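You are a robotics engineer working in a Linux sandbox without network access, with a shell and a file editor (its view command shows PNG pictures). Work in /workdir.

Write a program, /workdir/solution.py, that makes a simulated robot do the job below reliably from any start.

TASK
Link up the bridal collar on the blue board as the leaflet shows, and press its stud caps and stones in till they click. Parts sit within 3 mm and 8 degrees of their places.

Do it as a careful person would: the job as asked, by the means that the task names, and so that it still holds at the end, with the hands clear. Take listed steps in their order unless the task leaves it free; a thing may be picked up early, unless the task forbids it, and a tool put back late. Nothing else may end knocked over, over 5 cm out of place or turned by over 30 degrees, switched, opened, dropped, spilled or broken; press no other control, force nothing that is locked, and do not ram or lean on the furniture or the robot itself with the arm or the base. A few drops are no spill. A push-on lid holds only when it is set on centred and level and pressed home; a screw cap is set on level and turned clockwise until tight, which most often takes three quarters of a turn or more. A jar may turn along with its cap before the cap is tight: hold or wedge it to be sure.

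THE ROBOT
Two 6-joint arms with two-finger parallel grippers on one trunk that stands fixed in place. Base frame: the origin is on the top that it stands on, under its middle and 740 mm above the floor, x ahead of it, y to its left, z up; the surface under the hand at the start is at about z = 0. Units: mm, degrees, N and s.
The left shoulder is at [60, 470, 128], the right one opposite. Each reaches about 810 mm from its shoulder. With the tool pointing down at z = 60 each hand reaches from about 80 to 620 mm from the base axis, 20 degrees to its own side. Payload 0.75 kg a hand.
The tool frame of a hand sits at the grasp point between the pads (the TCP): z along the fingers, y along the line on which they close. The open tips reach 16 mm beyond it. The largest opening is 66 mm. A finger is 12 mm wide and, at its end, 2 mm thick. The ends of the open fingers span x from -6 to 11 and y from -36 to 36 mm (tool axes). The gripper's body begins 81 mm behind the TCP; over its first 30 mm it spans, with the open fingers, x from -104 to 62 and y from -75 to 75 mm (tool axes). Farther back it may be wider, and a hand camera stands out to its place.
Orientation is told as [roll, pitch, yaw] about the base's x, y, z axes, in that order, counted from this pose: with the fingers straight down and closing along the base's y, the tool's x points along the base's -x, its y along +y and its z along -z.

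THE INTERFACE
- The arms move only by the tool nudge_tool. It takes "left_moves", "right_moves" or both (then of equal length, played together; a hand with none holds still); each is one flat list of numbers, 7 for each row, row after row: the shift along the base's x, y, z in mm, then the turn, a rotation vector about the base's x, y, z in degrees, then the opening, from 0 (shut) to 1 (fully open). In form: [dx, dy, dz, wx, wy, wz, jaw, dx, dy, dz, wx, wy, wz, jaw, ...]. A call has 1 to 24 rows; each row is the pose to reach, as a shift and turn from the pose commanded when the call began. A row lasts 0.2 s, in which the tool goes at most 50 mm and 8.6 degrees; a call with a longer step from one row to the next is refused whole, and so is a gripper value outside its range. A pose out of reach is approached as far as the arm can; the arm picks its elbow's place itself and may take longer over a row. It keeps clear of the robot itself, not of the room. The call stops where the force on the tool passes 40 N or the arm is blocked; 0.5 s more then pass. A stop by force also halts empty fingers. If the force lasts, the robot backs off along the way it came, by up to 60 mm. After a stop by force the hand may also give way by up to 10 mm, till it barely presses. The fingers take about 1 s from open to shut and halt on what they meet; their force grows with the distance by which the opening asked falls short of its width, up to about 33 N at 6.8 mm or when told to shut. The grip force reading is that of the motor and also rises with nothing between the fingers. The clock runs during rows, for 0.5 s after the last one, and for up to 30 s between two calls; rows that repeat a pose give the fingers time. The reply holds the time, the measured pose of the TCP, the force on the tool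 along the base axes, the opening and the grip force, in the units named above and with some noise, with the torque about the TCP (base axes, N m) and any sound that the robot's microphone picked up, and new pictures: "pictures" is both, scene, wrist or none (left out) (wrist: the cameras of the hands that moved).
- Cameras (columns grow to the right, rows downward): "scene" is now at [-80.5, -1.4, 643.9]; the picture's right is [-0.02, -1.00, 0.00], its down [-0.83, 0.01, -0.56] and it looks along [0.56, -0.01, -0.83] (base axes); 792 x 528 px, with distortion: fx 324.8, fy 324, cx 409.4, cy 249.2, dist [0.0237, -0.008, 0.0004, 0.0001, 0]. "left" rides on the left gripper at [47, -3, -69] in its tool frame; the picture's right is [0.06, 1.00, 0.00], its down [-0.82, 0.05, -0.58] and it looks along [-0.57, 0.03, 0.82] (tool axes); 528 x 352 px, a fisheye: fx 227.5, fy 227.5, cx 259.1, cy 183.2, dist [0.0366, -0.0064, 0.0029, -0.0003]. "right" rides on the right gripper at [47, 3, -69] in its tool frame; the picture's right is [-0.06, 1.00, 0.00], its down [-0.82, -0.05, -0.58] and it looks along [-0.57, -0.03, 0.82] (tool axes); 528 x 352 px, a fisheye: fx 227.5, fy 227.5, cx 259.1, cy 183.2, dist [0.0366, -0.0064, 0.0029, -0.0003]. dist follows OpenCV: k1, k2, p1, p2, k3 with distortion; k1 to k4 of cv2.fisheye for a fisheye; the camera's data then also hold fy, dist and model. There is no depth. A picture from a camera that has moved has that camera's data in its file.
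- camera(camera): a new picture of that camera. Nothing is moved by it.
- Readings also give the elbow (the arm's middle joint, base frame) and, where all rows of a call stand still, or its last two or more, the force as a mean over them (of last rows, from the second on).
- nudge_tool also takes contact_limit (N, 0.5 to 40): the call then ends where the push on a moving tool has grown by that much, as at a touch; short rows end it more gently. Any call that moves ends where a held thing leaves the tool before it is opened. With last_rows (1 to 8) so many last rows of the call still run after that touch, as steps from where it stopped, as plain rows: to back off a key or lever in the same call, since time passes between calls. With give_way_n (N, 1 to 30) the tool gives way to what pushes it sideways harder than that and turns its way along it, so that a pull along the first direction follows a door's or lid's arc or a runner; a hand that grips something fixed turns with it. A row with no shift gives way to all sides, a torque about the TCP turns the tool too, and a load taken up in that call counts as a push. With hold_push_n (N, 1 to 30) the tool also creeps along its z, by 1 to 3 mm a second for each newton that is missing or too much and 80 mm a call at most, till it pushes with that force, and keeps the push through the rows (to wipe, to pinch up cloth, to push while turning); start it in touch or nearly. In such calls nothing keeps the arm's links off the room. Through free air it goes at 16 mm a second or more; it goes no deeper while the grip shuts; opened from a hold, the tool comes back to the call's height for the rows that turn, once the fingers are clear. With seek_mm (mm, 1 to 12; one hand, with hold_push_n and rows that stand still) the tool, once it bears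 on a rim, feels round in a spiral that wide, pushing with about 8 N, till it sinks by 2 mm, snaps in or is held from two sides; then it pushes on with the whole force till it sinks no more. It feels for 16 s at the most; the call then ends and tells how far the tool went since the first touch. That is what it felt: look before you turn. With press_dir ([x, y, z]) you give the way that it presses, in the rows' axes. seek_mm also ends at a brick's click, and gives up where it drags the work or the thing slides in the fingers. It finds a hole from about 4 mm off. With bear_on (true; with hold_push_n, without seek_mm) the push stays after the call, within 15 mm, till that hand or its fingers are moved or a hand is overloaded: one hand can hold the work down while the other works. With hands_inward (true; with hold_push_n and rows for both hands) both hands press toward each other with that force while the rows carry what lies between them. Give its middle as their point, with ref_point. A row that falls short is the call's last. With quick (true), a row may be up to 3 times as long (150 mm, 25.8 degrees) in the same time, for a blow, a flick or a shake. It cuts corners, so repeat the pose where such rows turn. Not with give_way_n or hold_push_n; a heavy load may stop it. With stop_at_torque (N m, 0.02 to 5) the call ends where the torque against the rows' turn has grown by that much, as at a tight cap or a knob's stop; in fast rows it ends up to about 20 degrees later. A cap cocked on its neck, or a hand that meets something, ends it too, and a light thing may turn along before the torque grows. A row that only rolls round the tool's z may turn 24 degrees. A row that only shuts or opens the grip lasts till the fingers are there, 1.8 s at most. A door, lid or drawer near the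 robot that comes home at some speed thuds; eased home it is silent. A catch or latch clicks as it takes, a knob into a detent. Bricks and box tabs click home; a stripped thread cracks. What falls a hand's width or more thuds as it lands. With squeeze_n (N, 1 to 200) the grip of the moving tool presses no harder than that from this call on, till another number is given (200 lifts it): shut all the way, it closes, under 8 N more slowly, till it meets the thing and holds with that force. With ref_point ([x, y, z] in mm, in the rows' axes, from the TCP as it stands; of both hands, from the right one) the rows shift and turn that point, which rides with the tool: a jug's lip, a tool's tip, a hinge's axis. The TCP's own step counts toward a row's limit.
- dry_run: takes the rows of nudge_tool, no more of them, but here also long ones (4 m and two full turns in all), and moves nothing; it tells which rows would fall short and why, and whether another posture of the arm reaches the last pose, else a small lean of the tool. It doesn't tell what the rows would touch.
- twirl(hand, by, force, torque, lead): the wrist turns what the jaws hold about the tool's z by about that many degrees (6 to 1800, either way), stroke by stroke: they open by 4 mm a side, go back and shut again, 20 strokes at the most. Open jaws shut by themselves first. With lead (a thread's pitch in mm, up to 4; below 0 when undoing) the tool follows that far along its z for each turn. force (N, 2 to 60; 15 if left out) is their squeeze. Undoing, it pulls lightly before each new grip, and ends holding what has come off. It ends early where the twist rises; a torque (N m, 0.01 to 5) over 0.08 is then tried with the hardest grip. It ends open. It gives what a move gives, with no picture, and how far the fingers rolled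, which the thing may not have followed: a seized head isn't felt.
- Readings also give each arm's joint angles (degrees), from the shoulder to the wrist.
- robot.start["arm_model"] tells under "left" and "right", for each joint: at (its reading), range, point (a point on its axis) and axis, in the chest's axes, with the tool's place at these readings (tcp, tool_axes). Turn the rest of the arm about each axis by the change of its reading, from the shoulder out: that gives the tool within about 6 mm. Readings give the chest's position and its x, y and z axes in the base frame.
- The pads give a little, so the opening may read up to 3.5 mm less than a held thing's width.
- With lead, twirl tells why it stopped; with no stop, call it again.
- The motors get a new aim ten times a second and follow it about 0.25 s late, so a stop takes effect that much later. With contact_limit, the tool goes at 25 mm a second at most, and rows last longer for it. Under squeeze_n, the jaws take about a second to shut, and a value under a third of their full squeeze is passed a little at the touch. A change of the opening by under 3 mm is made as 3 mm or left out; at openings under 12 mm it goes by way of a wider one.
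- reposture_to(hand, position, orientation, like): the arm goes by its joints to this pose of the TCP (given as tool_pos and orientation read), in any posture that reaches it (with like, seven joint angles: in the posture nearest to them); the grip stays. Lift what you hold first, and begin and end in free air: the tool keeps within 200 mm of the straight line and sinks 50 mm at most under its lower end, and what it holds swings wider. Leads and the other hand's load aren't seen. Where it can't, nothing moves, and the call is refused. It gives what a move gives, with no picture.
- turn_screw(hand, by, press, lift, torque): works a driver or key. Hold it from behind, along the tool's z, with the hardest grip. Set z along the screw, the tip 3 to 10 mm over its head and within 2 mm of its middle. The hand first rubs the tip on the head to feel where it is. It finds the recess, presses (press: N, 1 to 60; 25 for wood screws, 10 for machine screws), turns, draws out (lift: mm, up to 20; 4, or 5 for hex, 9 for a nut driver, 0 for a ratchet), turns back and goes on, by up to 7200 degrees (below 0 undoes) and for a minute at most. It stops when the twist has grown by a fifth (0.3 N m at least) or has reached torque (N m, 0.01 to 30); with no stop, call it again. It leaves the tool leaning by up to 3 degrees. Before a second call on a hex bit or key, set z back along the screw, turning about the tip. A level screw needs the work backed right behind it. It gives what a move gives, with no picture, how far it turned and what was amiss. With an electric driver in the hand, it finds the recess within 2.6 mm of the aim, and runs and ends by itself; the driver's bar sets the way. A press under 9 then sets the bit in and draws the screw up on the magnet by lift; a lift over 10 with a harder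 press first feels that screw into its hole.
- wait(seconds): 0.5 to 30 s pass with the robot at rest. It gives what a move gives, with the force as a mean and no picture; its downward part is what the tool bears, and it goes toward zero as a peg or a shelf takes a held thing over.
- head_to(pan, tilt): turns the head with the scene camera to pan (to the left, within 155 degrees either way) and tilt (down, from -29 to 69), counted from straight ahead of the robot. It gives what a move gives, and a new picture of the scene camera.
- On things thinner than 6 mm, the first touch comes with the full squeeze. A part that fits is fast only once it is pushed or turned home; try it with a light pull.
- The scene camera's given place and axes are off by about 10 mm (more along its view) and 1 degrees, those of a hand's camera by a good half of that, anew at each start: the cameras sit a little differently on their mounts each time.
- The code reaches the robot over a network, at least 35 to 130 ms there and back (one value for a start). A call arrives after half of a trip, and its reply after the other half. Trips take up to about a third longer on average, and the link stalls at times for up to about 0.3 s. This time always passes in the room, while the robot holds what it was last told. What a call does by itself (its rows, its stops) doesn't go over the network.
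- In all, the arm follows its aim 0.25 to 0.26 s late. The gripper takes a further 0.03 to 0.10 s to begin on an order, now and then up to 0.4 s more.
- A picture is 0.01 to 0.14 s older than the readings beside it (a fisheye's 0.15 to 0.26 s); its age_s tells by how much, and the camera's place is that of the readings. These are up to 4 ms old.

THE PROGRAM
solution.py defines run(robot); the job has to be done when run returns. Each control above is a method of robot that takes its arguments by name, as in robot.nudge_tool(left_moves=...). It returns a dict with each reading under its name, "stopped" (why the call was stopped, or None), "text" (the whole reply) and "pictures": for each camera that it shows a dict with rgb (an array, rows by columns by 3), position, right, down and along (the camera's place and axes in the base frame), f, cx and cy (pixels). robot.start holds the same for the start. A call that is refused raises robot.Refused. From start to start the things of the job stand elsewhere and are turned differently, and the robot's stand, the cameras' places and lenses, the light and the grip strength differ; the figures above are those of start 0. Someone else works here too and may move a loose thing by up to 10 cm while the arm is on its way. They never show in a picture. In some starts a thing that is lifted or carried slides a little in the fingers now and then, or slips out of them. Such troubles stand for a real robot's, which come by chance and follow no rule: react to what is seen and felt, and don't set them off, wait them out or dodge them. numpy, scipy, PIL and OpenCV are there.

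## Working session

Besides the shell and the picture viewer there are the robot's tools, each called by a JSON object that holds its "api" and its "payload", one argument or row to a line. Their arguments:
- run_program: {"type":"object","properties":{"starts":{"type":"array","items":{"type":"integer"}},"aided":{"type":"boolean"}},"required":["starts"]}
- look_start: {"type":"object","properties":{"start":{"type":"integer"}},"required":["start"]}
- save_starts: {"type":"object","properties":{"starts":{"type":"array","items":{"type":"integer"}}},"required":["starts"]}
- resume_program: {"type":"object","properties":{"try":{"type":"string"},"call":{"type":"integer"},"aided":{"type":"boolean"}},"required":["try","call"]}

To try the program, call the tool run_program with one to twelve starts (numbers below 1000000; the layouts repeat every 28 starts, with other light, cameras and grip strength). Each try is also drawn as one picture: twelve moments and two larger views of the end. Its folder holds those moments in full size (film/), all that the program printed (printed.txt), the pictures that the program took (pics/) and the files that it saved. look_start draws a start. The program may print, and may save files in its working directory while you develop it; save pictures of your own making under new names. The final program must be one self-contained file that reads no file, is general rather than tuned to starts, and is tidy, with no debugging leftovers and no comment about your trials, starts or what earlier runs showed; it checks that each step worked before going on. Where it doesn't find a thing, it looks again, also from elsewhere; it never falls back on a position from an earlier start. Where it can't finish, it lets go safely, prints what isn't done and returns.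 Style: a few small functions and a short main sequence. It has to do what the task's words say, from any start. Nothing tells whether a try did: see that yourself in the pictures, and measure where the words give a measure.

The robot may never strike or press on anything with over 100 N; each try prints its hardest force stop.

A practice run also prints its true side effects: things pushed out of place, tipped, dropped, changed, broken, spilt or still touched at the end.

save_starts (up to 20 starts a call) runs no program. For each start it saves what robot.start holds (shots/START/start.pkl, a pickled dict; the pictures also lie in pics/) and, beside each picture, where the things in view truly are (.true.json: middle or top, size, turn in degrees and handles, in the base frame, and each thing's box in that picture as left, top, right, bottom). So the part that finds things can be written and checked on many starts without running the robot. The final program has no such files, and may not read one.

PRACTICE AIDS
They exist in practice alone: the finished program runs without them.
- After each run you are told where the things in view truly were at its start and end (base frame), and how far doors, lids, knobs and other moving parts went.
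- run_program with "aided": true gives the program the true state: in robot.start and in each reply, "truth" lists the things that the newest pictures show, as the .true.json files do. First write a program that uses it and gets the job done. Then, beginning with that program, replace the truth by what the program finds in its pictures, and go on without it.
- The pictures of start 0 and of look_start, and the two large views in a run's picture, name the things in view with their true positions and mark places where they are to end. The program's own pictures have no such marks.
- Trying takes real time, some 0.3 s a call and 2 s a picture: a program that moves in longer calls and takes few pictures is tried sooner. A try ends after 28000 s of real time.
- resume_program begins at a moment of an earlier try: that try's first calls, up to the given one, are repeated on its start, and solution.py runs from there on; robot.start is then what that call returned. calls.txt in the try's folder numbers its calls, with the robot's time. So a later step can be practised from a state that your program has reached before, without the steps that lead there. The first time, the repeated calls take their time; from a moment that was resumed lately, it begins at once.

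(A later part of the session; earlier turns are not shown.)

```bash
cd /workdir && cat src/a_head.py src/b_parts.py src/c_sight.py
```

```text
"""Link up the bridal collar on the blue board, then press in its stud caps and stones.

The arm readings are too coarse for this work, so each hand camera is first tied to its own
fingertips and to the board. Every part is then measured in the fingers and steered onto its place.
Lengths are in mm, angles in degrees, poses are 4 x 4 matrices.
"""
import copy

import cv2
import numpy as np
from scipy import ndimage, optimize
from scipy.spatial.transform import Rotation


class Trouble(Exception):
    """A step did not work."""


# ---------------------------------------------------------------- poses

def pose(shift=(0, 0, 0), turn=(0, 0, 0)):
    T = np.eye(4)
    T[:3, :3] = cv2.Rodrigues(np.radians(np.asarray(turn, float)))[0]
    T[:3, 3] = shift
    return T


def flat(x, y, z=0.0, yaw=0.0):
    return pose((x, y, z), (0, 0, yaw))


def inv(T):
    return np.linalg.inv(T)


def carry(T, points):
    return np.asarray(points, float) @ T[:3, :3].T + T[:3, 3]


def gap(A, B):
    """The shift and the rotation vector that lead from pose B to pose A."""
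    turn = Rotation.from_matrix(A[:3, :3] @ B[:3, :3].T).as_rotvec(degrees=True)
    return np.r_[A[:3, 3] - B[:3, 3], turn]


def yaw_of(T):
    return np.degrees(np.arctan2(T[1, 0], T[0, 0]))


def tilt_of(T):
    return np.degrees(np.arccos(np.clip(T[2, 2], -1, 1)))


def raised(T, height):
    return pose((0, 0, height)) @ T


def backed(T, length):
    return T @ pose((0, 0, length))


def unit(v):
    return v / (np.linalg.norm(v, axis=-1, keepdims=True) + 1e-12)

# ---------------------------------------------------------------- the kit

FELT, FELT_HEIGHT = np.array([124.15, 104.45]), 16.0        # half sizes; the board's x is to the right
LUG, BEZEL_TOP, BEZEL_FLOOR, STUD_TOP, CAP_SEAT = 26.5, 7.5, 2.2, 11.0, 4.5
SHADES = {"gold": (0.5, 0.5, -1), "red": (1, -1, 0), "green": (-1, 1, 0), "blue": (-1, 0, 1),
          "white": (0.2, 0.2, 0.6), "dark": (-0.33, -0.33, -0.33)}


def along_sides(corners, step):
    """Points on the sides of a closed polygon, clear of its corners, each with its side's direction."""
    points, ways = [], []
    for a, b in zip(corners, np.roll(corners, -1, 0)):
        count = int(np.linalg.norm(b - a) / step)
        points += list(np.linspace(a, b, count + 1)[1:-1])
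        ways += [unit(b - a)] * (count - 1)
    return np.array(points), np.array(ways)


def ring(middle, radius, heights):
    angles = np.linspace(0, 2 * np.pi, max(16, int(radius)), endpoint=False)
    return np.concatenate([np.c_[radius * np.cos(angles), radius * np.sin(angles), 0 * angles + z] for z in heights]) + middle


class Drawing:
    """Lines that look the same from everywhere. As in all outlines, the inside is to the left of their way."""
    blur = 1

    def __init__(self, shade, points, ways):
        self.shade, self.points, self.ways = shade, points, ways

    def outline(self, eye):
        return self.points, self.ways


class Round:
    """A stone or a stud cap: a cylinder with a dome. Its origin is in the middle of its base."""
    blur = 3                                                # px; the gloss washes its outline out

    def __init__(self, name, shade, radius, shoulder, height):
        self.name, self.shade, self.radius, self.height = name, shade, radius, height
        arc = np.linspace(0, np.pi / 2, 12)
        self.profile = np.r_[[(radius, 0)], np.c_[radius * np.cos(arc), shoulder + (height - shoulder) * np.sin(arc)]]
        self.grip = np.array([0, 0, shoulder / 2])          # where the fingertips go
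        self.width, self.spikes = 2 * radius, np.zeros((0, 3))
        self.hulls = [np.r_[ring((0, 0, 0), radius, (0, shoulder)), ring((0, 0, 0), 0.6 * radius, [height - 1])]]
        self.rim = self.hulls[0][:, :2]

    def outline(self, eye):
        sight = unit(eye - (0, 0, self.height / 2))
        across = unit(np.cross((1e-6, 0, 1), sight))
        angles = np.linspace(0, 2 * np.pi, 60, endpoint=False)[:, None]
        out = np.cos(angles) * across + np.sin(angles) * np.cross(sight, across)
        farthest = self.profile[(np.c_[np.hypot(*out.T[:2]), out[:, 2]] @ self.profile.T).argmax(1)]
        return np.c_[unit(out[:, :2]) * farthest[:, :1], farthest[:, 1]], np.cross(sight, out)


class Plate:
    """A gold plate. Its origin is under the middle of the line through its lugs, and its tip points along -y."""
    shade, height, blur = "gold", STUD_TOP, 1

    def __init__(self, name, flank, bezels, studs=(), eyes=(), wire=0):
        self.name, self.width = name, 2 * bezels[0][0].radius + 3.2
        self.grip = np.array([0, bezels[0][1], 3.2])        # it is held by the wall of its first bezel
        self.bezels = [(stone, flat(0, y, BEZEL_FLOOR)) for stone, y in bezels]
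        self.studs = [(CAP, flat(side * LUG, 0, CAP_SEAT)) for side in studs]
        self.spikes = np.concatenate([ring((0, y, 0), stone.radius + 1.6, [BEZEL_TOP]) for stone, y in bezels[1:]]
                                     + [ring((side * LUG, 0, 0), 2, [STUD_TOP]) for side in studs]
                                     + [ring((side * 23, 0, 0), 5, [CAP_SEAT + 1]) for side in eyes])
        half = np.array([(11, 12), (17, 3)] + flank, float)
        self.corners = np.r_[half, (half * (-1, 1))[-2::-1]]
        self.stencil = self.draw(studs + eyes, eyes, wire)
        rims = [rim[:, 0] / 10 - 80 for rim in cv2.findContours(self.stencil, cv2.RETR_LIST, cv2.CHAIN_APPROX_NONE)[0]]
        self.rim = np.concatenate([rim[::18] for rim in rims])
        self.ways = np.concatenate([unit(np.roll(rim, 7, 0) - np.roll(rim, -7, 0))[::18] for rim in rims])
        self.top = np.where(abs(self.rim[:, 0]) > 17.5, 4.4 if eyes else 2.0, 2.0) + 0.5 * (self.rim[:, 0] * wire > 17.5)
        self.distances = cv2.distanceTransform(1 - self.stencil, cv2.DIST_L2, 5)[::10, ::10] / 10
        flanks = (self.rim[:, 0] < -17.5, abs(self.rim[:, 0]) <= 17.5, self.rim[:, 0] > 17.5)
        self.hulls = [np.r_[np.insert(self.rim[flank], 2, 0, 1), np.insert(self.rim[flank], 2, 4, 1)] for flank in flanks]

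    def distance(self, points):
        """The least distance from the plate's area to some points in its frame."""
        x, y = np.clip(points[:, :2] + 80.5, 0, 159).astype(int).T
        return self.distances[y, x].min()

    def draw(self, lugs, eyes, wire):
        """The plate's area at ten pixels to the mm, with its origin in the middle."""
        def at(*points):
            return np.round((np.array(points) + 80) * 10).astype(np.int32)
        stencil = np.zeros((1600, 1600), np.uint8)
        cv2.fillPoly(stencil, [at(*self.corners)], 1)
        for side in lugs:
            cv2.line(stencil, *at((0, 0), (side * LUG, 0)), 1, 78)
            cv2.circle(stencil, *at((side * LUG, 0)), 65, 1, -1)
        for side in eyes:
            cv2.circle(stencil, *at((side * LUG, 0)), 24, 0, -1)
        if wire:
            bow = np.array([(16, -2.6), (25.8, -0.8), (35.7, 2.6), (45.6, 7.2), (57, 14.4), (60.9, 17.4)]) * (wire, 1)
            cv2.polylines(stencil, [at(*bow[:-1])], False, 1, 30)
            cv2.circle(stencil, *at(bow[-1]), 55, 1, -1)
            cv2.circle(stencil, *at(bow[-1]), 25, 0, -1)
        return stencil

    def outline(self, eye):
        facing = ((eye[:2] - self.rim) * self.ways[:, ::-1] * (1, -1)).sum(1) > 0
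        return np.c_[self.rim, self.top - 0.7 * facing], np.c_[self.ways, 0 * self.top]


CAP = Round("stud cap", "gold", 6.2, 7.0, 11.0)
WHITE = Round("white stone", "white", 6.5, 10.5, 14.0)
RED = Round("red stone", "red", 11.0, 10.5, 16.0)
BLUE = Round("blue stone", "blue", 8.0, 10.5, 15.0)
GREEN = Round("green stone", "green", 9.5, 10.5, 16.0)
SHORT, LONG = [(17, -18), (0, -38)], [(17, -22), (11, -64), (0, -74)]
PENDANT = Plate("pendant plate", LONG, [(WHITE, -32.8), (WHITE, -55.9), (RED, -5.8)], studs=(-1, 1))
LEFT_END = Plate("left end plate", SHORT, [(BLUE, -7.9)], studs=(1,), wire=-1)
RIGHT_END = Plate("right end plate", SHORT, [(BLUE, -7.9)], studs=(-1,), wire=1)
LINK = Plate("link plate", SHORT, [(GREEN, -7.9)], eyes=(-1, 1))

PLACES = {"pendant": (PENDANT, flat(0, -23.2)),
          "right end": (RIGHT_END, flat(83.06, 28.68, yaw=64)), "left end": (LEFT_END, flat(-83.06, 28.68, yaw=-64)),
          "right link": (LINK, flat(48.97, -9.14, yaw=32)), "left link": (LINK, flat(-48.97, -9.14, yaw=-32))}
FELT_EDGE = Drawing("blue", *along_sides(np.array([(1, 1, 0), (-1, 1, 0), (-1, -1, 0), (1, -1, 0)]) * np.r_[FELT, 0], 6))
MARKS = Drawing("line", *np.concatenate([along_sides(carry(place, np.insert(plate.corners, 2, 0, 1)), 2.5)
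                                         for plate, place in PLACES.values()], 1))

# A hand's frame lies between its fingertips: z up the fingers, y along their travel, x away from its camera.
FINGER_EDGES = (((-5.64, 3.01, 2.27), (-14.28, 22.4, 46.29), 20), ((0.7, -0.02, 0.01), (-3.62, 0.06, -0.14), 5),
                ((27.83, 6.46, 63.15), (5.97, 0.37, 3.69), 30))
FINGER_HULL = np.array([(4.7, 0, 0), (-4.9, 0, 0), (-5.2, 2, 0), (-14.3, 22.4, 46.3), (-20, 40, 59), (3, 60, 77),
                        (33, 8, 77)])


def finger_edges(opening):
    points = np.concatenate([np.linspace(*edge) for edge in FINGER_EDGES]) + (0, opening / 2, 0)
    ways = np.concatenate([[unit(np.subtract(a, b))] * count for a, b, count in FINGER_EDGES])
    return Drawing("dark", np.r_[points, points * (1, -1, 1)], np.r_[ways, ways * (-1, 1, -1)])


def clearance(hand, opening, points):
    """The least distance from a hand's fingers, body and camera to some points."""
    x, y, z = carry(inv(hand), points).T
    fingers = np.max([abs(y) - opening / 2 - 2 - 0.44 * z, x - 5 - 0.38 * z, -x - 5 - 0.2 * z, -z, z - 97], 0)
    body = np.max([abs(y) - 75, x - 107, -x - 60, 97 - z], 0)
    camera = np.max([abs(y) - 25, x + 25, -x - 66, 68 - z], 0)
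    return min(fingers.min(), body.min() - 8, camera.min() - 8)


# ---------------------------------------------------------------- pictures

class View:
    """A picture taken from pose T, scaled so that the grey table reads about 1 in each colour."""

    def __init__(self, picture, T, grey=(100, 100, 100)):
        self.lens, self.T = picture, T
        self.rgb = picture["rgb"].astype(np.float32) / np.float32(grey)
        self.hidden = np.zeros(self.rgb.shape[:2], np.uint8)
        if picture["model"] == "fisheye":
            self.hidden = 1 - cv2.circle(self.hidden, (round(picture["cx"]), round(picture["cy"])), 255, 1, -1)

    def pixels(self, points):
        x, y, z = np.moveaxis(carry(inv(self.T), points), -1, 0)
        k, r = self.lens["dist"], np.hypot(x, y) + 1e-9
        if self.lens["model"] == "fisheye":
            angle = np.arctan2(r, z)
            scale = angle * np.polyval([*k[::-1], 1], angle ** 2) / r
        else:
            slope = np.minimum(r / np.maximum(z, 1e-3), 2)
            scale = slope * np.polyval([k[1], k[0], 1], slope ** 2) / r
        return np.stack([self.lens["f"] * scale * x + self.lens["cx"], self.lens["fy"] * scale * y + self.lens["cy"]], -1)

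    def hide(self, points, margin=2):
        hull = cv2.convexHull(self.pixels(points).round().astype(np.int32))
        cv2.polylines(cv2.fillPoly(self.hidden, [hull], 1), [hull], True, 1, 2 * margin)

    def without(self, things):
        view = copy.copy(self)
        view.hidden = self.hidden.copy()
        for part, T in things:
            for hull in part.hulls:
                view.hide(carry(T, hull))
        return view

    def colours(self, pixels):
        """The colours at an array of pixel positions; NaN where nothing is seen."""
        shown = np.where(self.hidden[..., None], np.float32(np.nan), self.rgb)
        return cv2.remap(shown, pixels.astype(np.float32), None, cv2.INTER_LINEAR, borderValue=(np.nan,) * 3)

    def from_above(self, middle, half, step=1.0):
        """A level map round a point, with y down its rows: its points and their colours."""
        x, y = np.meshgrid(*[np.arange(-size, size + 0.01, step) for size in np.broadcast_to(half, 2)])
        points = np.dstack([x, y, 0 * x]) + middle
        return points, self.colours(self.pixels(points))


def find_edges(view, shade, pixels, normals, reach):
    """How far along each normal the shade falls off (or a thin white line lies), and how sharply."""
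    steps = np.arange(-reach - 4, reach + 4.1, 0.5)
    colours = view.colours(pixels[:, None] + normals[:, None] * steps[:, None])
    if shade == "line":
        level = colours[..., ::2].min(-1)
        sharp = (level - (np.roll(level, 5, 1) + np.roll(level, -5, 1)) / 2) / 2
        sharp = ndimage.gaussian_filter1d(sharp, 1.0, radius=2)
    else:
        sharp = -2 * ndimage.gaussian_filter1d(colours @ SHADES[shade], 1.5, order=1, radius=4)
    if shade == "dark":
        sharp *= np.roll(colours.mean(-1), 5, 1) < 0.6
    best = np.nan_to_num(sharp * (1 - 0.4 * (steps / reach) ** 2))[:, 8:-8].argmax(1) + 8
    before, peak, after = np.take_along_axis(sharp, best[:, None] + (-1, 0, 1), 1).T
    offsets = steps[best] + 0.25 * (before - after) / np.minimum(before - 2 * peak + after, -1e-6)
    strength = np.where(abs(offsets - steps[best]) < 0.75, peak, 0)
    return np.nan_to_num(offsets), np.where(np.isnan(sharp[:, len(steps) // 2]), np.nan, strength)


def match(view, shape, T, reach):
    """Pair a shape's outline at pose T with the edges near it; also the share of its visible part that has one."""
    points, ways = shape.outline(carry(inv(T), view.T[:3, 3]))
    pixels = view.pixels(carry(T, points))
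    normals = unit(view.pixels(carry(T, points + 0.1 * ways)) - pixels)[:, ::-1] * (-1, 1)
    offsets, strength = find_edges(view, shape.shade, pixels, normals, reach)
    found = strength > 0.035
    seen = np.isfinite(strength).sum()
    share = (found & (abs(offsets) < shape.blur)).sum() / max(seen, len(points) / 4)
    return view, points[found], (pixels + normals * offsets[:, None])[found], normals[found], share


def fit(views, shape, start, spread, reaches=(6, 3, 2, 2)):
    """The pose near start (spread: its doubt, in its own axes) that lays a shape on the edges in the views."""
    def misses(x, pairs):
        T = start @ pose(*(x * spread).reshape(2, 3))
        return np.concatenate([((view.pixels(carry(T, points)) - pixels) * normals).sum(1)
                               for view, points, pixels, normals, _ in pairs])
    x = np.zeros(6)
    for reach in reaches:
        pairs = [match(view, shape, start @ pose(*(x * spread).reshape(2, 3)), reach) for view in views]
        for noise in np.array([0.6, 0.4, 0.25, 0.2]) * reach:
            miss = misses(x, pairs)
            J = np.transpose([(misses(x + 1e-3 * d, pairs) - miss) / 1e-3 for d in np.eye(6)])
            weight = 0.25 / (noise ** 2 + miss ** 2)
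            x -= np.linalg.solve(J.T * weight @ J + np.eye(6), J.T * weight @ miss + x)
    T = start @ pose(*(x * spread).reshape(2, 3))
    return T, min(match(view, shape, T, 1 + shape.blur)[-1] for view in views)


def likeness(colours, shade):
    """How strongly each colour has a shade and no other."""
    r, g, b = np.moveaxis(np.nan_to_num(colours), -1, 0)
    return {"gold": np.minimum(np.minimum(g - b, 2 * (r - b)), 3 * (g - b) - 1.5 * (r - g)),
            "red": np.minimum(r - g, r - g - 3 * (g - b)), "green": g - np.maximum(r, b), "blue": b - np.maximum(r, g),
            "white": np.minimum(np.minimum(r, g), b)}[shade]


def peaks(score, apart, count=6):
    tops = np.argwhere((score == ndimage.maximum_filter(score, apart)) & (score > 0))
    return [tuple(top) for top in tops[np.argsort(-score[tuple(tops.T)])][:count]]


def spot_round(view, part, middle, half):
    """Likely poses of a stone or cap on the level through middle, each after its score."""
    points, colours = view.from_above(np.add(middle, (0, 0, 0.7 * part.height)), half, 1.5)
    level = cv2.GaussianBlur(likeness(colours, part.shade), (0, 0), part.radius / 4)
    size = round((part.radius + 11) / 1.5)
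    ring = cv2.circle(np.zeros((2 * size + 1,) * 2, np.uint8), (size, size), size, 1)
    score = level - cv2.dilate(level, ring)
    return [(score[top], flat(*points[top][:2], middle[2])) for top in peaks(score, 13)]


def spot_plate(view, part, middle, half, step=2.0):
    """Likely poses of a plate on the level through middle, each after its score."""
    points, colours = view.from_above(np.add(middle, (0, 0, 2)), half, step)
    level = np.clip(likeness(colours, "gold") / 0.35, 0, 1)
    size = 2 * round(80 / step) + 1
    inside = cv2.resize(part.stencil.astype(np.float32), (size, size), interpolation=cv2.INTER_AREA)
    near = cv2.dilate(inside, np.ones((2 * round(10 / step) + 1,) * 2))
    mask = (2 * inside - near) / inside.sum()
    yaws = np.arange(0, 360, 6)
    scores = np.array([cv2.filter2D(level, -1, ndimage.rotate(mask, -yaw, reshape=False, order=1),
                                    borderType=cv2.BORDER_CONSTANT) for yaw in yaws])
    score, found = scores.max(0), []
    for top in peaks(score - 0.25, round(50 / step), 8):
        start = flat(*points[top][:2], middle[2], yaws[scores[(...,) + top].argmax()])
        T, share = fit([view], part, start, (3, 3, 5, 1, 1, 5), (4, 2, 2))
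        found.append((share, flat(*T[:2, 3], middle[2], yaw_of(T))))
    return sorted(found, key=lambda hit: -hit[0])


def spot_board(view):
    """The pose of the felt in a picture of the whole table."""
    points, colours = view.from_above((260, 0, FELT_HEIGHT), (260, 400), 2.0)
    blue = (likeness(colours, "blue") > 0.1 * np.nan_to_num(colours[..., 2])).astype(np.float32)
    inside = cv2.blur(blue, tuple(FELT[::-1].astype(int)))
    start = flat(*points[np.unravel_index(inside.argmax(), inside.shape)], -90)
    return fit([view], FELT_EDGE, start, (20, 20, 12, 1.2, 1.2, 10), (12, 6, 3, 2, 2))


def spot_leaflets(view, board):
    """Points on the leaflets that lean at the back of the table, found from the bright edges at their feet."""
    points, colours = view.from_above((540, 0, 0), (200, 620), 4.0)
    level = ndimage.median_filter(likeness(colours, "white"), (15, 1))
    rise = (level[:, 3:] > 1.2 * level[:, :-3]) & (level[:, :-3] > 0.55) & (level[:, 3:] > 1.1)
    rise &= (abs(carry(inv(board), points[:, 3:])[..., :2]) > FELT + 35).any(-1)
    first = ndimage.grey_closing(np.where(rise.any(1), rise.argmax(1), rise.shape[1]), 15)
    feet = points[np.arange(len(points)), first + 1][first < rise.shape[1]]
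    return np.concatenate([feet + (0.45 * height, 0, height) for height in range(0, 270, 15)])
```

```bash
cd /workdir && cat src/d_arm.py src/e_bench.py
```

```text
# ---------------------------------------------------------------- one arm

LINKS = ((0, 0, 0), (0, 0, 0), (59.55, 0, 300), (0, 0, 300), (0, 0, 0), (0, 0, 0))
JOINT_AXES = np.eye(3)[[2, 1, 1, 2, 1, 2]]
WRIST, TOOL_POINT = np.array([2.7, 0, 216.3]), np.array([2.7, 0, 16.6])     # in the hand's frame
STIFFNESS = np.array([6000, 6000, 6000, 1000, 1000, 1000])                 # N mm for a degree
FULL_OPENING, FULL_STRETCH, SAFE_HEIGHT, LANE = 66.0, 594.0, 70.0, (230.0, 320.0)


def camera_pose(picture):
    T = pose(picture["position"])
    T[:3, :3] = Rotation.from_matrix(np.transpose([picture[axis] for axis in ("right", "down", "along")])).as_matrix()
    return T


class Arm:
    """An arm that is moved by its joint angles, with their errors and their play made up for."""

    def __init__(self, robot, side):
        self.robot, self.side = robot, side
        self.shoulder = np.array([60.0, 470.0 if side == "left" else -470.0, 128.0])
        self.base, self.offsets, self.flange = np.eye(4), np.zeros(6), np.eye(4)
        self.play = np.array([[0.0, half] for half in (0.2, 1.0, 0.45, 0.3, 0.3, 0.3)])      # middle, half width
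        self.play_doubt = np.array([np.diag([0.3, 0.3 * half]) ** 2 for half in self.play[:, 1]])
        self.opening, self.grey, self.heard = FULL_OPENING, (100, 100, 100), ""
        self.read(robot.start)
        self.aim = self.q.copy()
        self.mount = inv(self.hand()) @ camera_pose(robot.start["pictures"][side])

    def forward(self, q):
        T = pose(self.shoulder)
        for link, axis, angle in zip(LINKS, JOINT_AXES, q):
            T = T @ pose(link, axis * angle)
        return T @ pose(turn=(0, 180, 0)) @ pose(-WRIST)

    def inverse(self, T, limit=1000.0):
        x, y, z = carry(T, WRIST) - self.shoulder
        upper, fore, kink = np.linalg.norm(LINKS[2]), LINKS[3][2], np.arctan2(LINKS[2][0], LINKS[2][2])
        out = min(np.hypot(x, y), np.sqrt(limit ** 2 - z ** 2))
        bend = np.arccos(np.clip((out ** 2 + z ** 2 - upper ** 2 - fore ** 2) / (2 * upper * fore), -1, 1))
        lift = np.arctan2(out, z) - np.arctan2(fore * np.sin(bend), upper + fore * np.cos(bend))
        q = np.degrees([np.arctan2(y, x), lift - kink, bend + kink])
        R = inv(pose(turn=(0, 0, q[0])) @ pose(turn=(0, q[1] + q[2], 0))) @ T @ pose(turn=(0, 180, 0))
        return np.r_[q, np.degrees([np.arctan2(R[1, 2], R[0, 2]), np.arccos(R[2, 2]), np.arctan2(R[2, 1], -R[2, 0])])]

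    def hand(self, q=None):
        """Where the hand truly is."""
        return self.base @ self.forward((self.q if q is None else q) + self.offsets) @ self.flange

    def joints(self, T):
        """The joint readings that put the hand at T, or as near to it as the arm stretches."""
        return self.inverse(inv(self.base) @ T @ inv(self.flange), FULL_STRETCH) - self.offsets

    def stretch(self, T):
        return np.linalg.norm(carry(inv(self.base) @ T, WRIST) - self.shoulder)

    def bearing(self, point):
        x, y, _ = point - carry(self.base, self.shoulder)
        return np.degrees(np.arctan2(y, x))

    def read(self, reply):
        T = pose(reply[self.side + "_tool_pos"])
        T[:3, :3] = Rotation.from_euler("xyz", reply[self.side + "_orientation"], degrees=True).as_matrix()
        self.q = self.inverse(T @ pose(-TOOL_POINT))
        self.width = reply[self.side + "_grip_width"]
        self.force = np.array(reply[self.side + "_contact_force"])
        self.heard += reply["text"]

    def look(self, masked=True):
        view = View(self.robot.camera(camera=self.side)["pictures"][self.side], self.hand() @ self.mount, self.grey)
        for side in (1, -1) if masked else ():
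            view.hide(carry(self.hand(), (FINGER_HULL + (0, self.width / 2, 0)) * (1, side, 1)))
        return view

    def command(self, aims, **options):
        """Play a list of joint aims, split into rows and calls of the allowed length."""
        def tool(q):
            return self.forward(q) @ pose(TOOL_POINT)
        poses = [tool(self.aim)]
        for aim in aims:
            step = gap(tool(aim), poses[-1])
            count = int(max(np.linalg.norm(step[:3]) / 42, np.linalg.norm(step[3:]) / 7.8)) + 1
            poses += [tool(q) for q in np.linspace(self.aim, aim, count + 1)[1:]]
            self.aim = np.array(aim)
        for first in range(0, len(poses) - 1, 24):
            rows = [np.r_[gap(T, poses[first]), self.opening / FULL_OPENING] for T in poses[first + 1:first + 25]]
            reply = self.robot.nudge_tool(**{self.side + "_moves": np.ravel(rows).tolist()}, **options)
            self.read(reply)
            if reply["stopped"]:
                self.aim = self.q + self.play[:, 0]
                raise Trouble(f"the {self.side} arm was stopped: {reply['stopped']}")

    def follow(self, path, free=True):
        """Lead the joints through a list of angles, each aim set beyond its angle by the joint's play."""
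        start, last, lead, way, aims = self.q, self.q, self.aim - self.q, np.zeros(6), []
        for q in path:
            way = np.where(abs(q - last) > 0.01, np.sign(q - last), way)
            lead = np.where(way != 0, self.play[:, 0] + way * self.play[:, 1], lead)
            aims.append(q + lead)
            last = q
        self.command(aims + aims[-1:])
        if free:
            self.learn_play(way, np.linalg.norm(self.q[:3] - start[:3]))

    def learn_play(self, way, travel):
        for j, (half, doubt) in enumerate(zip(self.play[:, 1], self.play_doubt)):
            doubt += np.diag([1.0, 0.3]) * 0.001 * (1 + min(travel, 40)) * half
            row = np.array([1, way[j]]) * abs(way[j])
            gain = doubt @ row / (row @ doubt @ row + 0.02 * half)
            self.play[j] += gain * (self.aim[j] - self.q[j] - row @ self.play[j])
            self.play[j, 1] = np.clip(self.play[j, 1], 0.05, 2.0)
            doubt -= np.outer(gain, row @ doubt)

    def route(self, poses, step):
        """Joint angles along straight lines through some poses, with the wrist turning evenly."""
        path, A = [self.q], self.hand()
        for B in poses:
            qa, qb = path[-1], self.joints(B)
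            ends = carry(A, WRIST), carry(B, WRIST)
            count = int(max(np.linalg.norm(ends[1] - ends[0]) / step, abs(qb - qa)[3:].max() / 7)) + 1
            for wrist, even in zip(np.linspace(*ends, count + 1)[1:], np.linspace(qa, qb, count + 1)[1:]):
                q = np.r_[self.joints(pose(wrist - carry(B, WRIST)) @ B)[:3], even[3:]]
                q[4] += (even - q)[1:3].sum()
                path.append(q)
            A = B
        return path[1:]

    def go(self, T, within=2.0, via=(), step=35.0):
        """Move the hand to T, and mend its place till it is that near; tell if it is."""
        self.follow(self.route([*via, T], step))
        goal = self.joints(T)
        for _ in range(6):
            miss = gap(self.hand(goal), self.hand())
            if np.linalg.norm(miss[:3] * (1, 1, 0.7)) < within and abs(miss[3:]).max() < 0.5 + within / 2:
                return True
            self.follow([np.where(abs(goal - self.q) > (0.04, 0.06, 0.08, 0.15, 0.15, 0.4), goal, self.q)])
        return False

    def travel(self, T, within=3.0):
        """Move to T above the things on the table, and do the long moves and the turns in the clear lane."""
        ends = [backed(S, max(SAFE_HEIGHT - S[2, 3], 0) / S[2, 2]) for S in (self.hand(), T)]
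        lane = [pose((np.clip(S[0, 3], *LANE) - S[0, 3], 0, 0)) @ S for S in ends]
        way = gap(T, self.hand())
        near = np.linalg.norm(way[:2]) < 45 and abs(self.joints(T) - self.q)[3:].max() < 20
        return self.go(T, within, [] if near else [ends[0], *lane, ends[1]])

    def bear(self, T, force):
        """Aim the hand down at T so that it would press straight down with that force there."""
        goal = self.joints(T)
        way = np.sign(goal - self.joints(raised(T, 5)))
        rise = np.array([self.hand(goal + 0.01 * turn)[2, 3] - self.hand(goal)[2, 3] for turn in np.eye(6)]) / 0.01
        aim = goal + self.play[:, 0] + way * (0, 1, 1, 0, 1, 0) * self.play[:, 1] - np.degrees(rise) * force / STIFFNESS
        self.command([*np.linspace(self.aim, aim, 4)[1:], aim])

    def set_opening(self, opening):
        self.opening = min(opening, FULL_OPENING)
        self.command([self.aim] * 2)

    def park(self):
        self.travel(flat(300, self.shoulder[1], 210), 30)

    def calibrate(self, sightings):
        """Fit the arm's errors to pairs of joint readings and true camera poses."""
        spread = np.array([25, 25, 5, 3] + [3] * 4 + [1, 1, 1, 0.5, 0.5, 3])

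        def misses(x):
            errors = x * spread
            self.base = pose(self.shoulder) @ flat(*errors[:4]) @ pose(-self.shoulder)
            self.offsets, self.flange = np.r_[0, errors[4:8], 0], pose(errors[8:11], errors[11:])
            return np.concatenate([x] + [gap(self.hand(q) @ self.mount, T) / np.repeat([0.4, 0.15], 3)
                                         for q, T in sightings])
        return abs(misses(optimize.least_squares(misses, np.zeros(14), loss="soft_l1", f_scale=3).x)[14:]).max()


# ---------------------------------------------------------------- the bench

def grey_of(view, y):
    """The colour of the bare table as this view's camera sees it."""
    return np.nanmedian(view.from_above((280, y, 0), (130, 110), 4)[1], (0, 1)) * 100


class Bench:
    """The arms and all that is known of the table. Its frame is the one in which the board was first seen."""

    def __init__(self, robot):
        self.robot = robot
        self.arms = [Arm(robot, side) for side in ("left", "right")]
        self.laid, self.seated = {}, []         # the plates on the board by name; the caps and stones in them

    def survey(self):
        for arm in self.arms:
            arm.park()
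        picture = self.robot.head_to(pan=0, tilt=62)["pictures"]["scene"]
        self.scene_grey = grey_of(View(picture, camera_pose(picture)), -330)
        view = View(picture, camera_pose(picture), self.scene_grey)
        T, share = spot_board(view)
        if share < 0.6:
            raise Trouble("the blue board is not in sight")
        self.board = flat(*T[:2, 3], FELT_HEIGHT, yaw_of(T))
        self.scene_pose = view.T = self.board @ inv(T) @ view.T
        self.leaflets = spot_leaflets(view, self.board)

    def make_way(self, worker=None):
        for arm in self.arms:
            if arm is not worker and (arm.hand()[2, 3] < 180 or abs(arm.hand()[1, 3]) < 420):
                arm.park()

    def scene(self):
        self.make_way()
        return View(self.robot.camera(camera="scene")["pictures"]["scene"], self.scene_pose, self.scene_grey)

    def on_felt(self, T, margin=0.0):
        return (abs(carry(inv(self.board), T[:3, 3])[:2]) < FELT + margin).all()

    def loose(self, view, part, middle, half):
        """Where a view seems to show a part lying free, on the table or on the felt; the likeliest first."""
        spot, feet, found = spot_plate if isinstance(part, Plate) else spot_round, self.leaflets[self.leaflets[:, 2] == 0], []
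        for height in (0, FELT_HEIGHT):
            for score, T in spot(view, part, (*middle, height), half):
                behind = ((abs(feet[:, 1] - T[1, 3]) < 5) & (feet[:, 0] < T[0, 3])).any()
                used = any(np.linalg.norm(gap(T, S)[:2]) < 12 for _, S in [*self.laid.values(), *self.seated])
                if (self.on_felt(T) if height else not self.on_felt(T, 8)) and not behind and not used:
                    found.append((score, T))
        return [T for _, T in sorted(found, key=lambda hit: -hit[0])]

    def obstacles(self):
        rim = carry(self.board, np.concatenate([FELT_EDGE.points * size for size in (1.01, 1.07)]) + (0, 0, 3))
        stand = [ring((0, 0, 0), 35, range(0, 330, 15)), ring((0, 0, 0), 55, [15])]
        placed = [ring(T[:3, 3], part.radius, [part.height - 4]) for part, T in self.seated]
        spikes = [carry(T, plate.spikes) for plate, T in self.laid.values()]
        return np.concatenate([self.leaflets, rim, carry(self.arms[0].base, np.concatenate(stand)), *placed, *spikes])

    def free_spots(self, part):
        """Poses in which a part can lie on the felt, clear of the collar and of the pins round its marks."""
        taken = [(plate, inv(place)) for name, (plate, place) in PLACES.items() if plate is not LINK or name in self.laid]
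        for x, y, yaw in np.ndindex(23, 19, 12):
            T = flat(10 * x - 110, 10 * y - 90, 0, 30 * yaw)
            rim = carry(T, np.insert(part.rim, 2, 0, 1))
            if (abs(rim[:, :2]) < FELT - 8).all() and min(plate.distance(carry(S, rim)) for plate, S in taken) > 8:
                yield self.board @ T

    def refresh(self, view, *others):
        """Measure the laid plates anew, each with all else that lies in the way blanked out."""
        for name, (plate, T) in self.laid.items():
            rest = [thing for other, thing in self.laid.items() if other != name]
            S, share = fit([view.without(rest + self.seated + list(others))], plate, T, (1, 1, 0.3, 0.3, 0.3, 1), (3, 2, 2))
            note("refresh", name, gap(S, T), share)
            if share > 0.7:
                self.laid[name] = plate, flat(*S[:2, 3], FELT_HEIGHT, yaw_of(S))


def tie_to_fingers(arm):
    """Find where the hand's camera sits from the edges of its own fingers."""
    view = arm.look(masked=False)
    T, share = fit([view], finger_edges(FULL_OPENING), arm.hand(), (5, 5, 7, 0.7, 0.7, 0.7), (30, 20, 10, 5, 3, 2, 2))
    if share > 0.7:
        arm.mount = inv(T) @ view.T
    return share > 0.7


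def tie_to_board(bench, arm):
    """Look at the board from several postures and fit the arm's errors to what is seen."""
    middle, sightings = bench.board[:3, 3], []
    bearing = arm.bearing(middle)
    distance = np.linalg.norm((middle - arm.shoulder)[:2])
    for back, aside, height, lean, roll, turn in ((60, 0, 170, 12, 0, 0), (150, 0, 130, 30, 0, 0), (40, 50, 110, 5, -18, 30),
                                                  (40, -50, 110, 5, 18, -30), (0, 20, 75, 0, 0, -80), (0, -20, 75, 0, 0, 80),
                                                  (20, 0, 70, 0, 0, 0), (110, 0, 220, 15, 0, 0), (90, 0, 70, 40, 0, 0)):
        T = flat(*middle[:2], height, bearing) @ pose((-max(back, distance - 540), aside, 0))
        T = T @ pose(turn=(0, -lean, 0)) @ pose(turn=(roll, 0, 0)) @ flat(0, 0, 0, turn)
        if clearance(T, FULL_OPENING, bench.obstacles()) < 20:
            continue
        arm.travel(T, 30)
        view = arm.look()
        if not sightings and not tie_to_fingers(arm):
            continue
        view.T = arm.hand() @ arm.mount
        B, _ = fit([view], FELT_EDGE, bench.board, (20, 20, 20, 4, 4, 4), (45, 25, 12, 6, 3))
        B, share = fit([view], MARKS, B, (3, 3, 3, 1, 1, 1), (5, 3, 2, 2))
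        if share > 0.7:
            sightings.append((arm.q, bench.board @ inv(B) @ view.T))
            worst = arm.calibrate(sightings)
    if len(sightings) < 5 or worst > 8:
        raise Trouble(f"the {arm.side} camera could not be tied to the board")
    note("calibrated", arm.side, len(sightings), worst, gap(arm.base, np.eye(4)), arm.offsets, gap(arm.flange, np.eye(4)))
    arm.sightings = sightings
```

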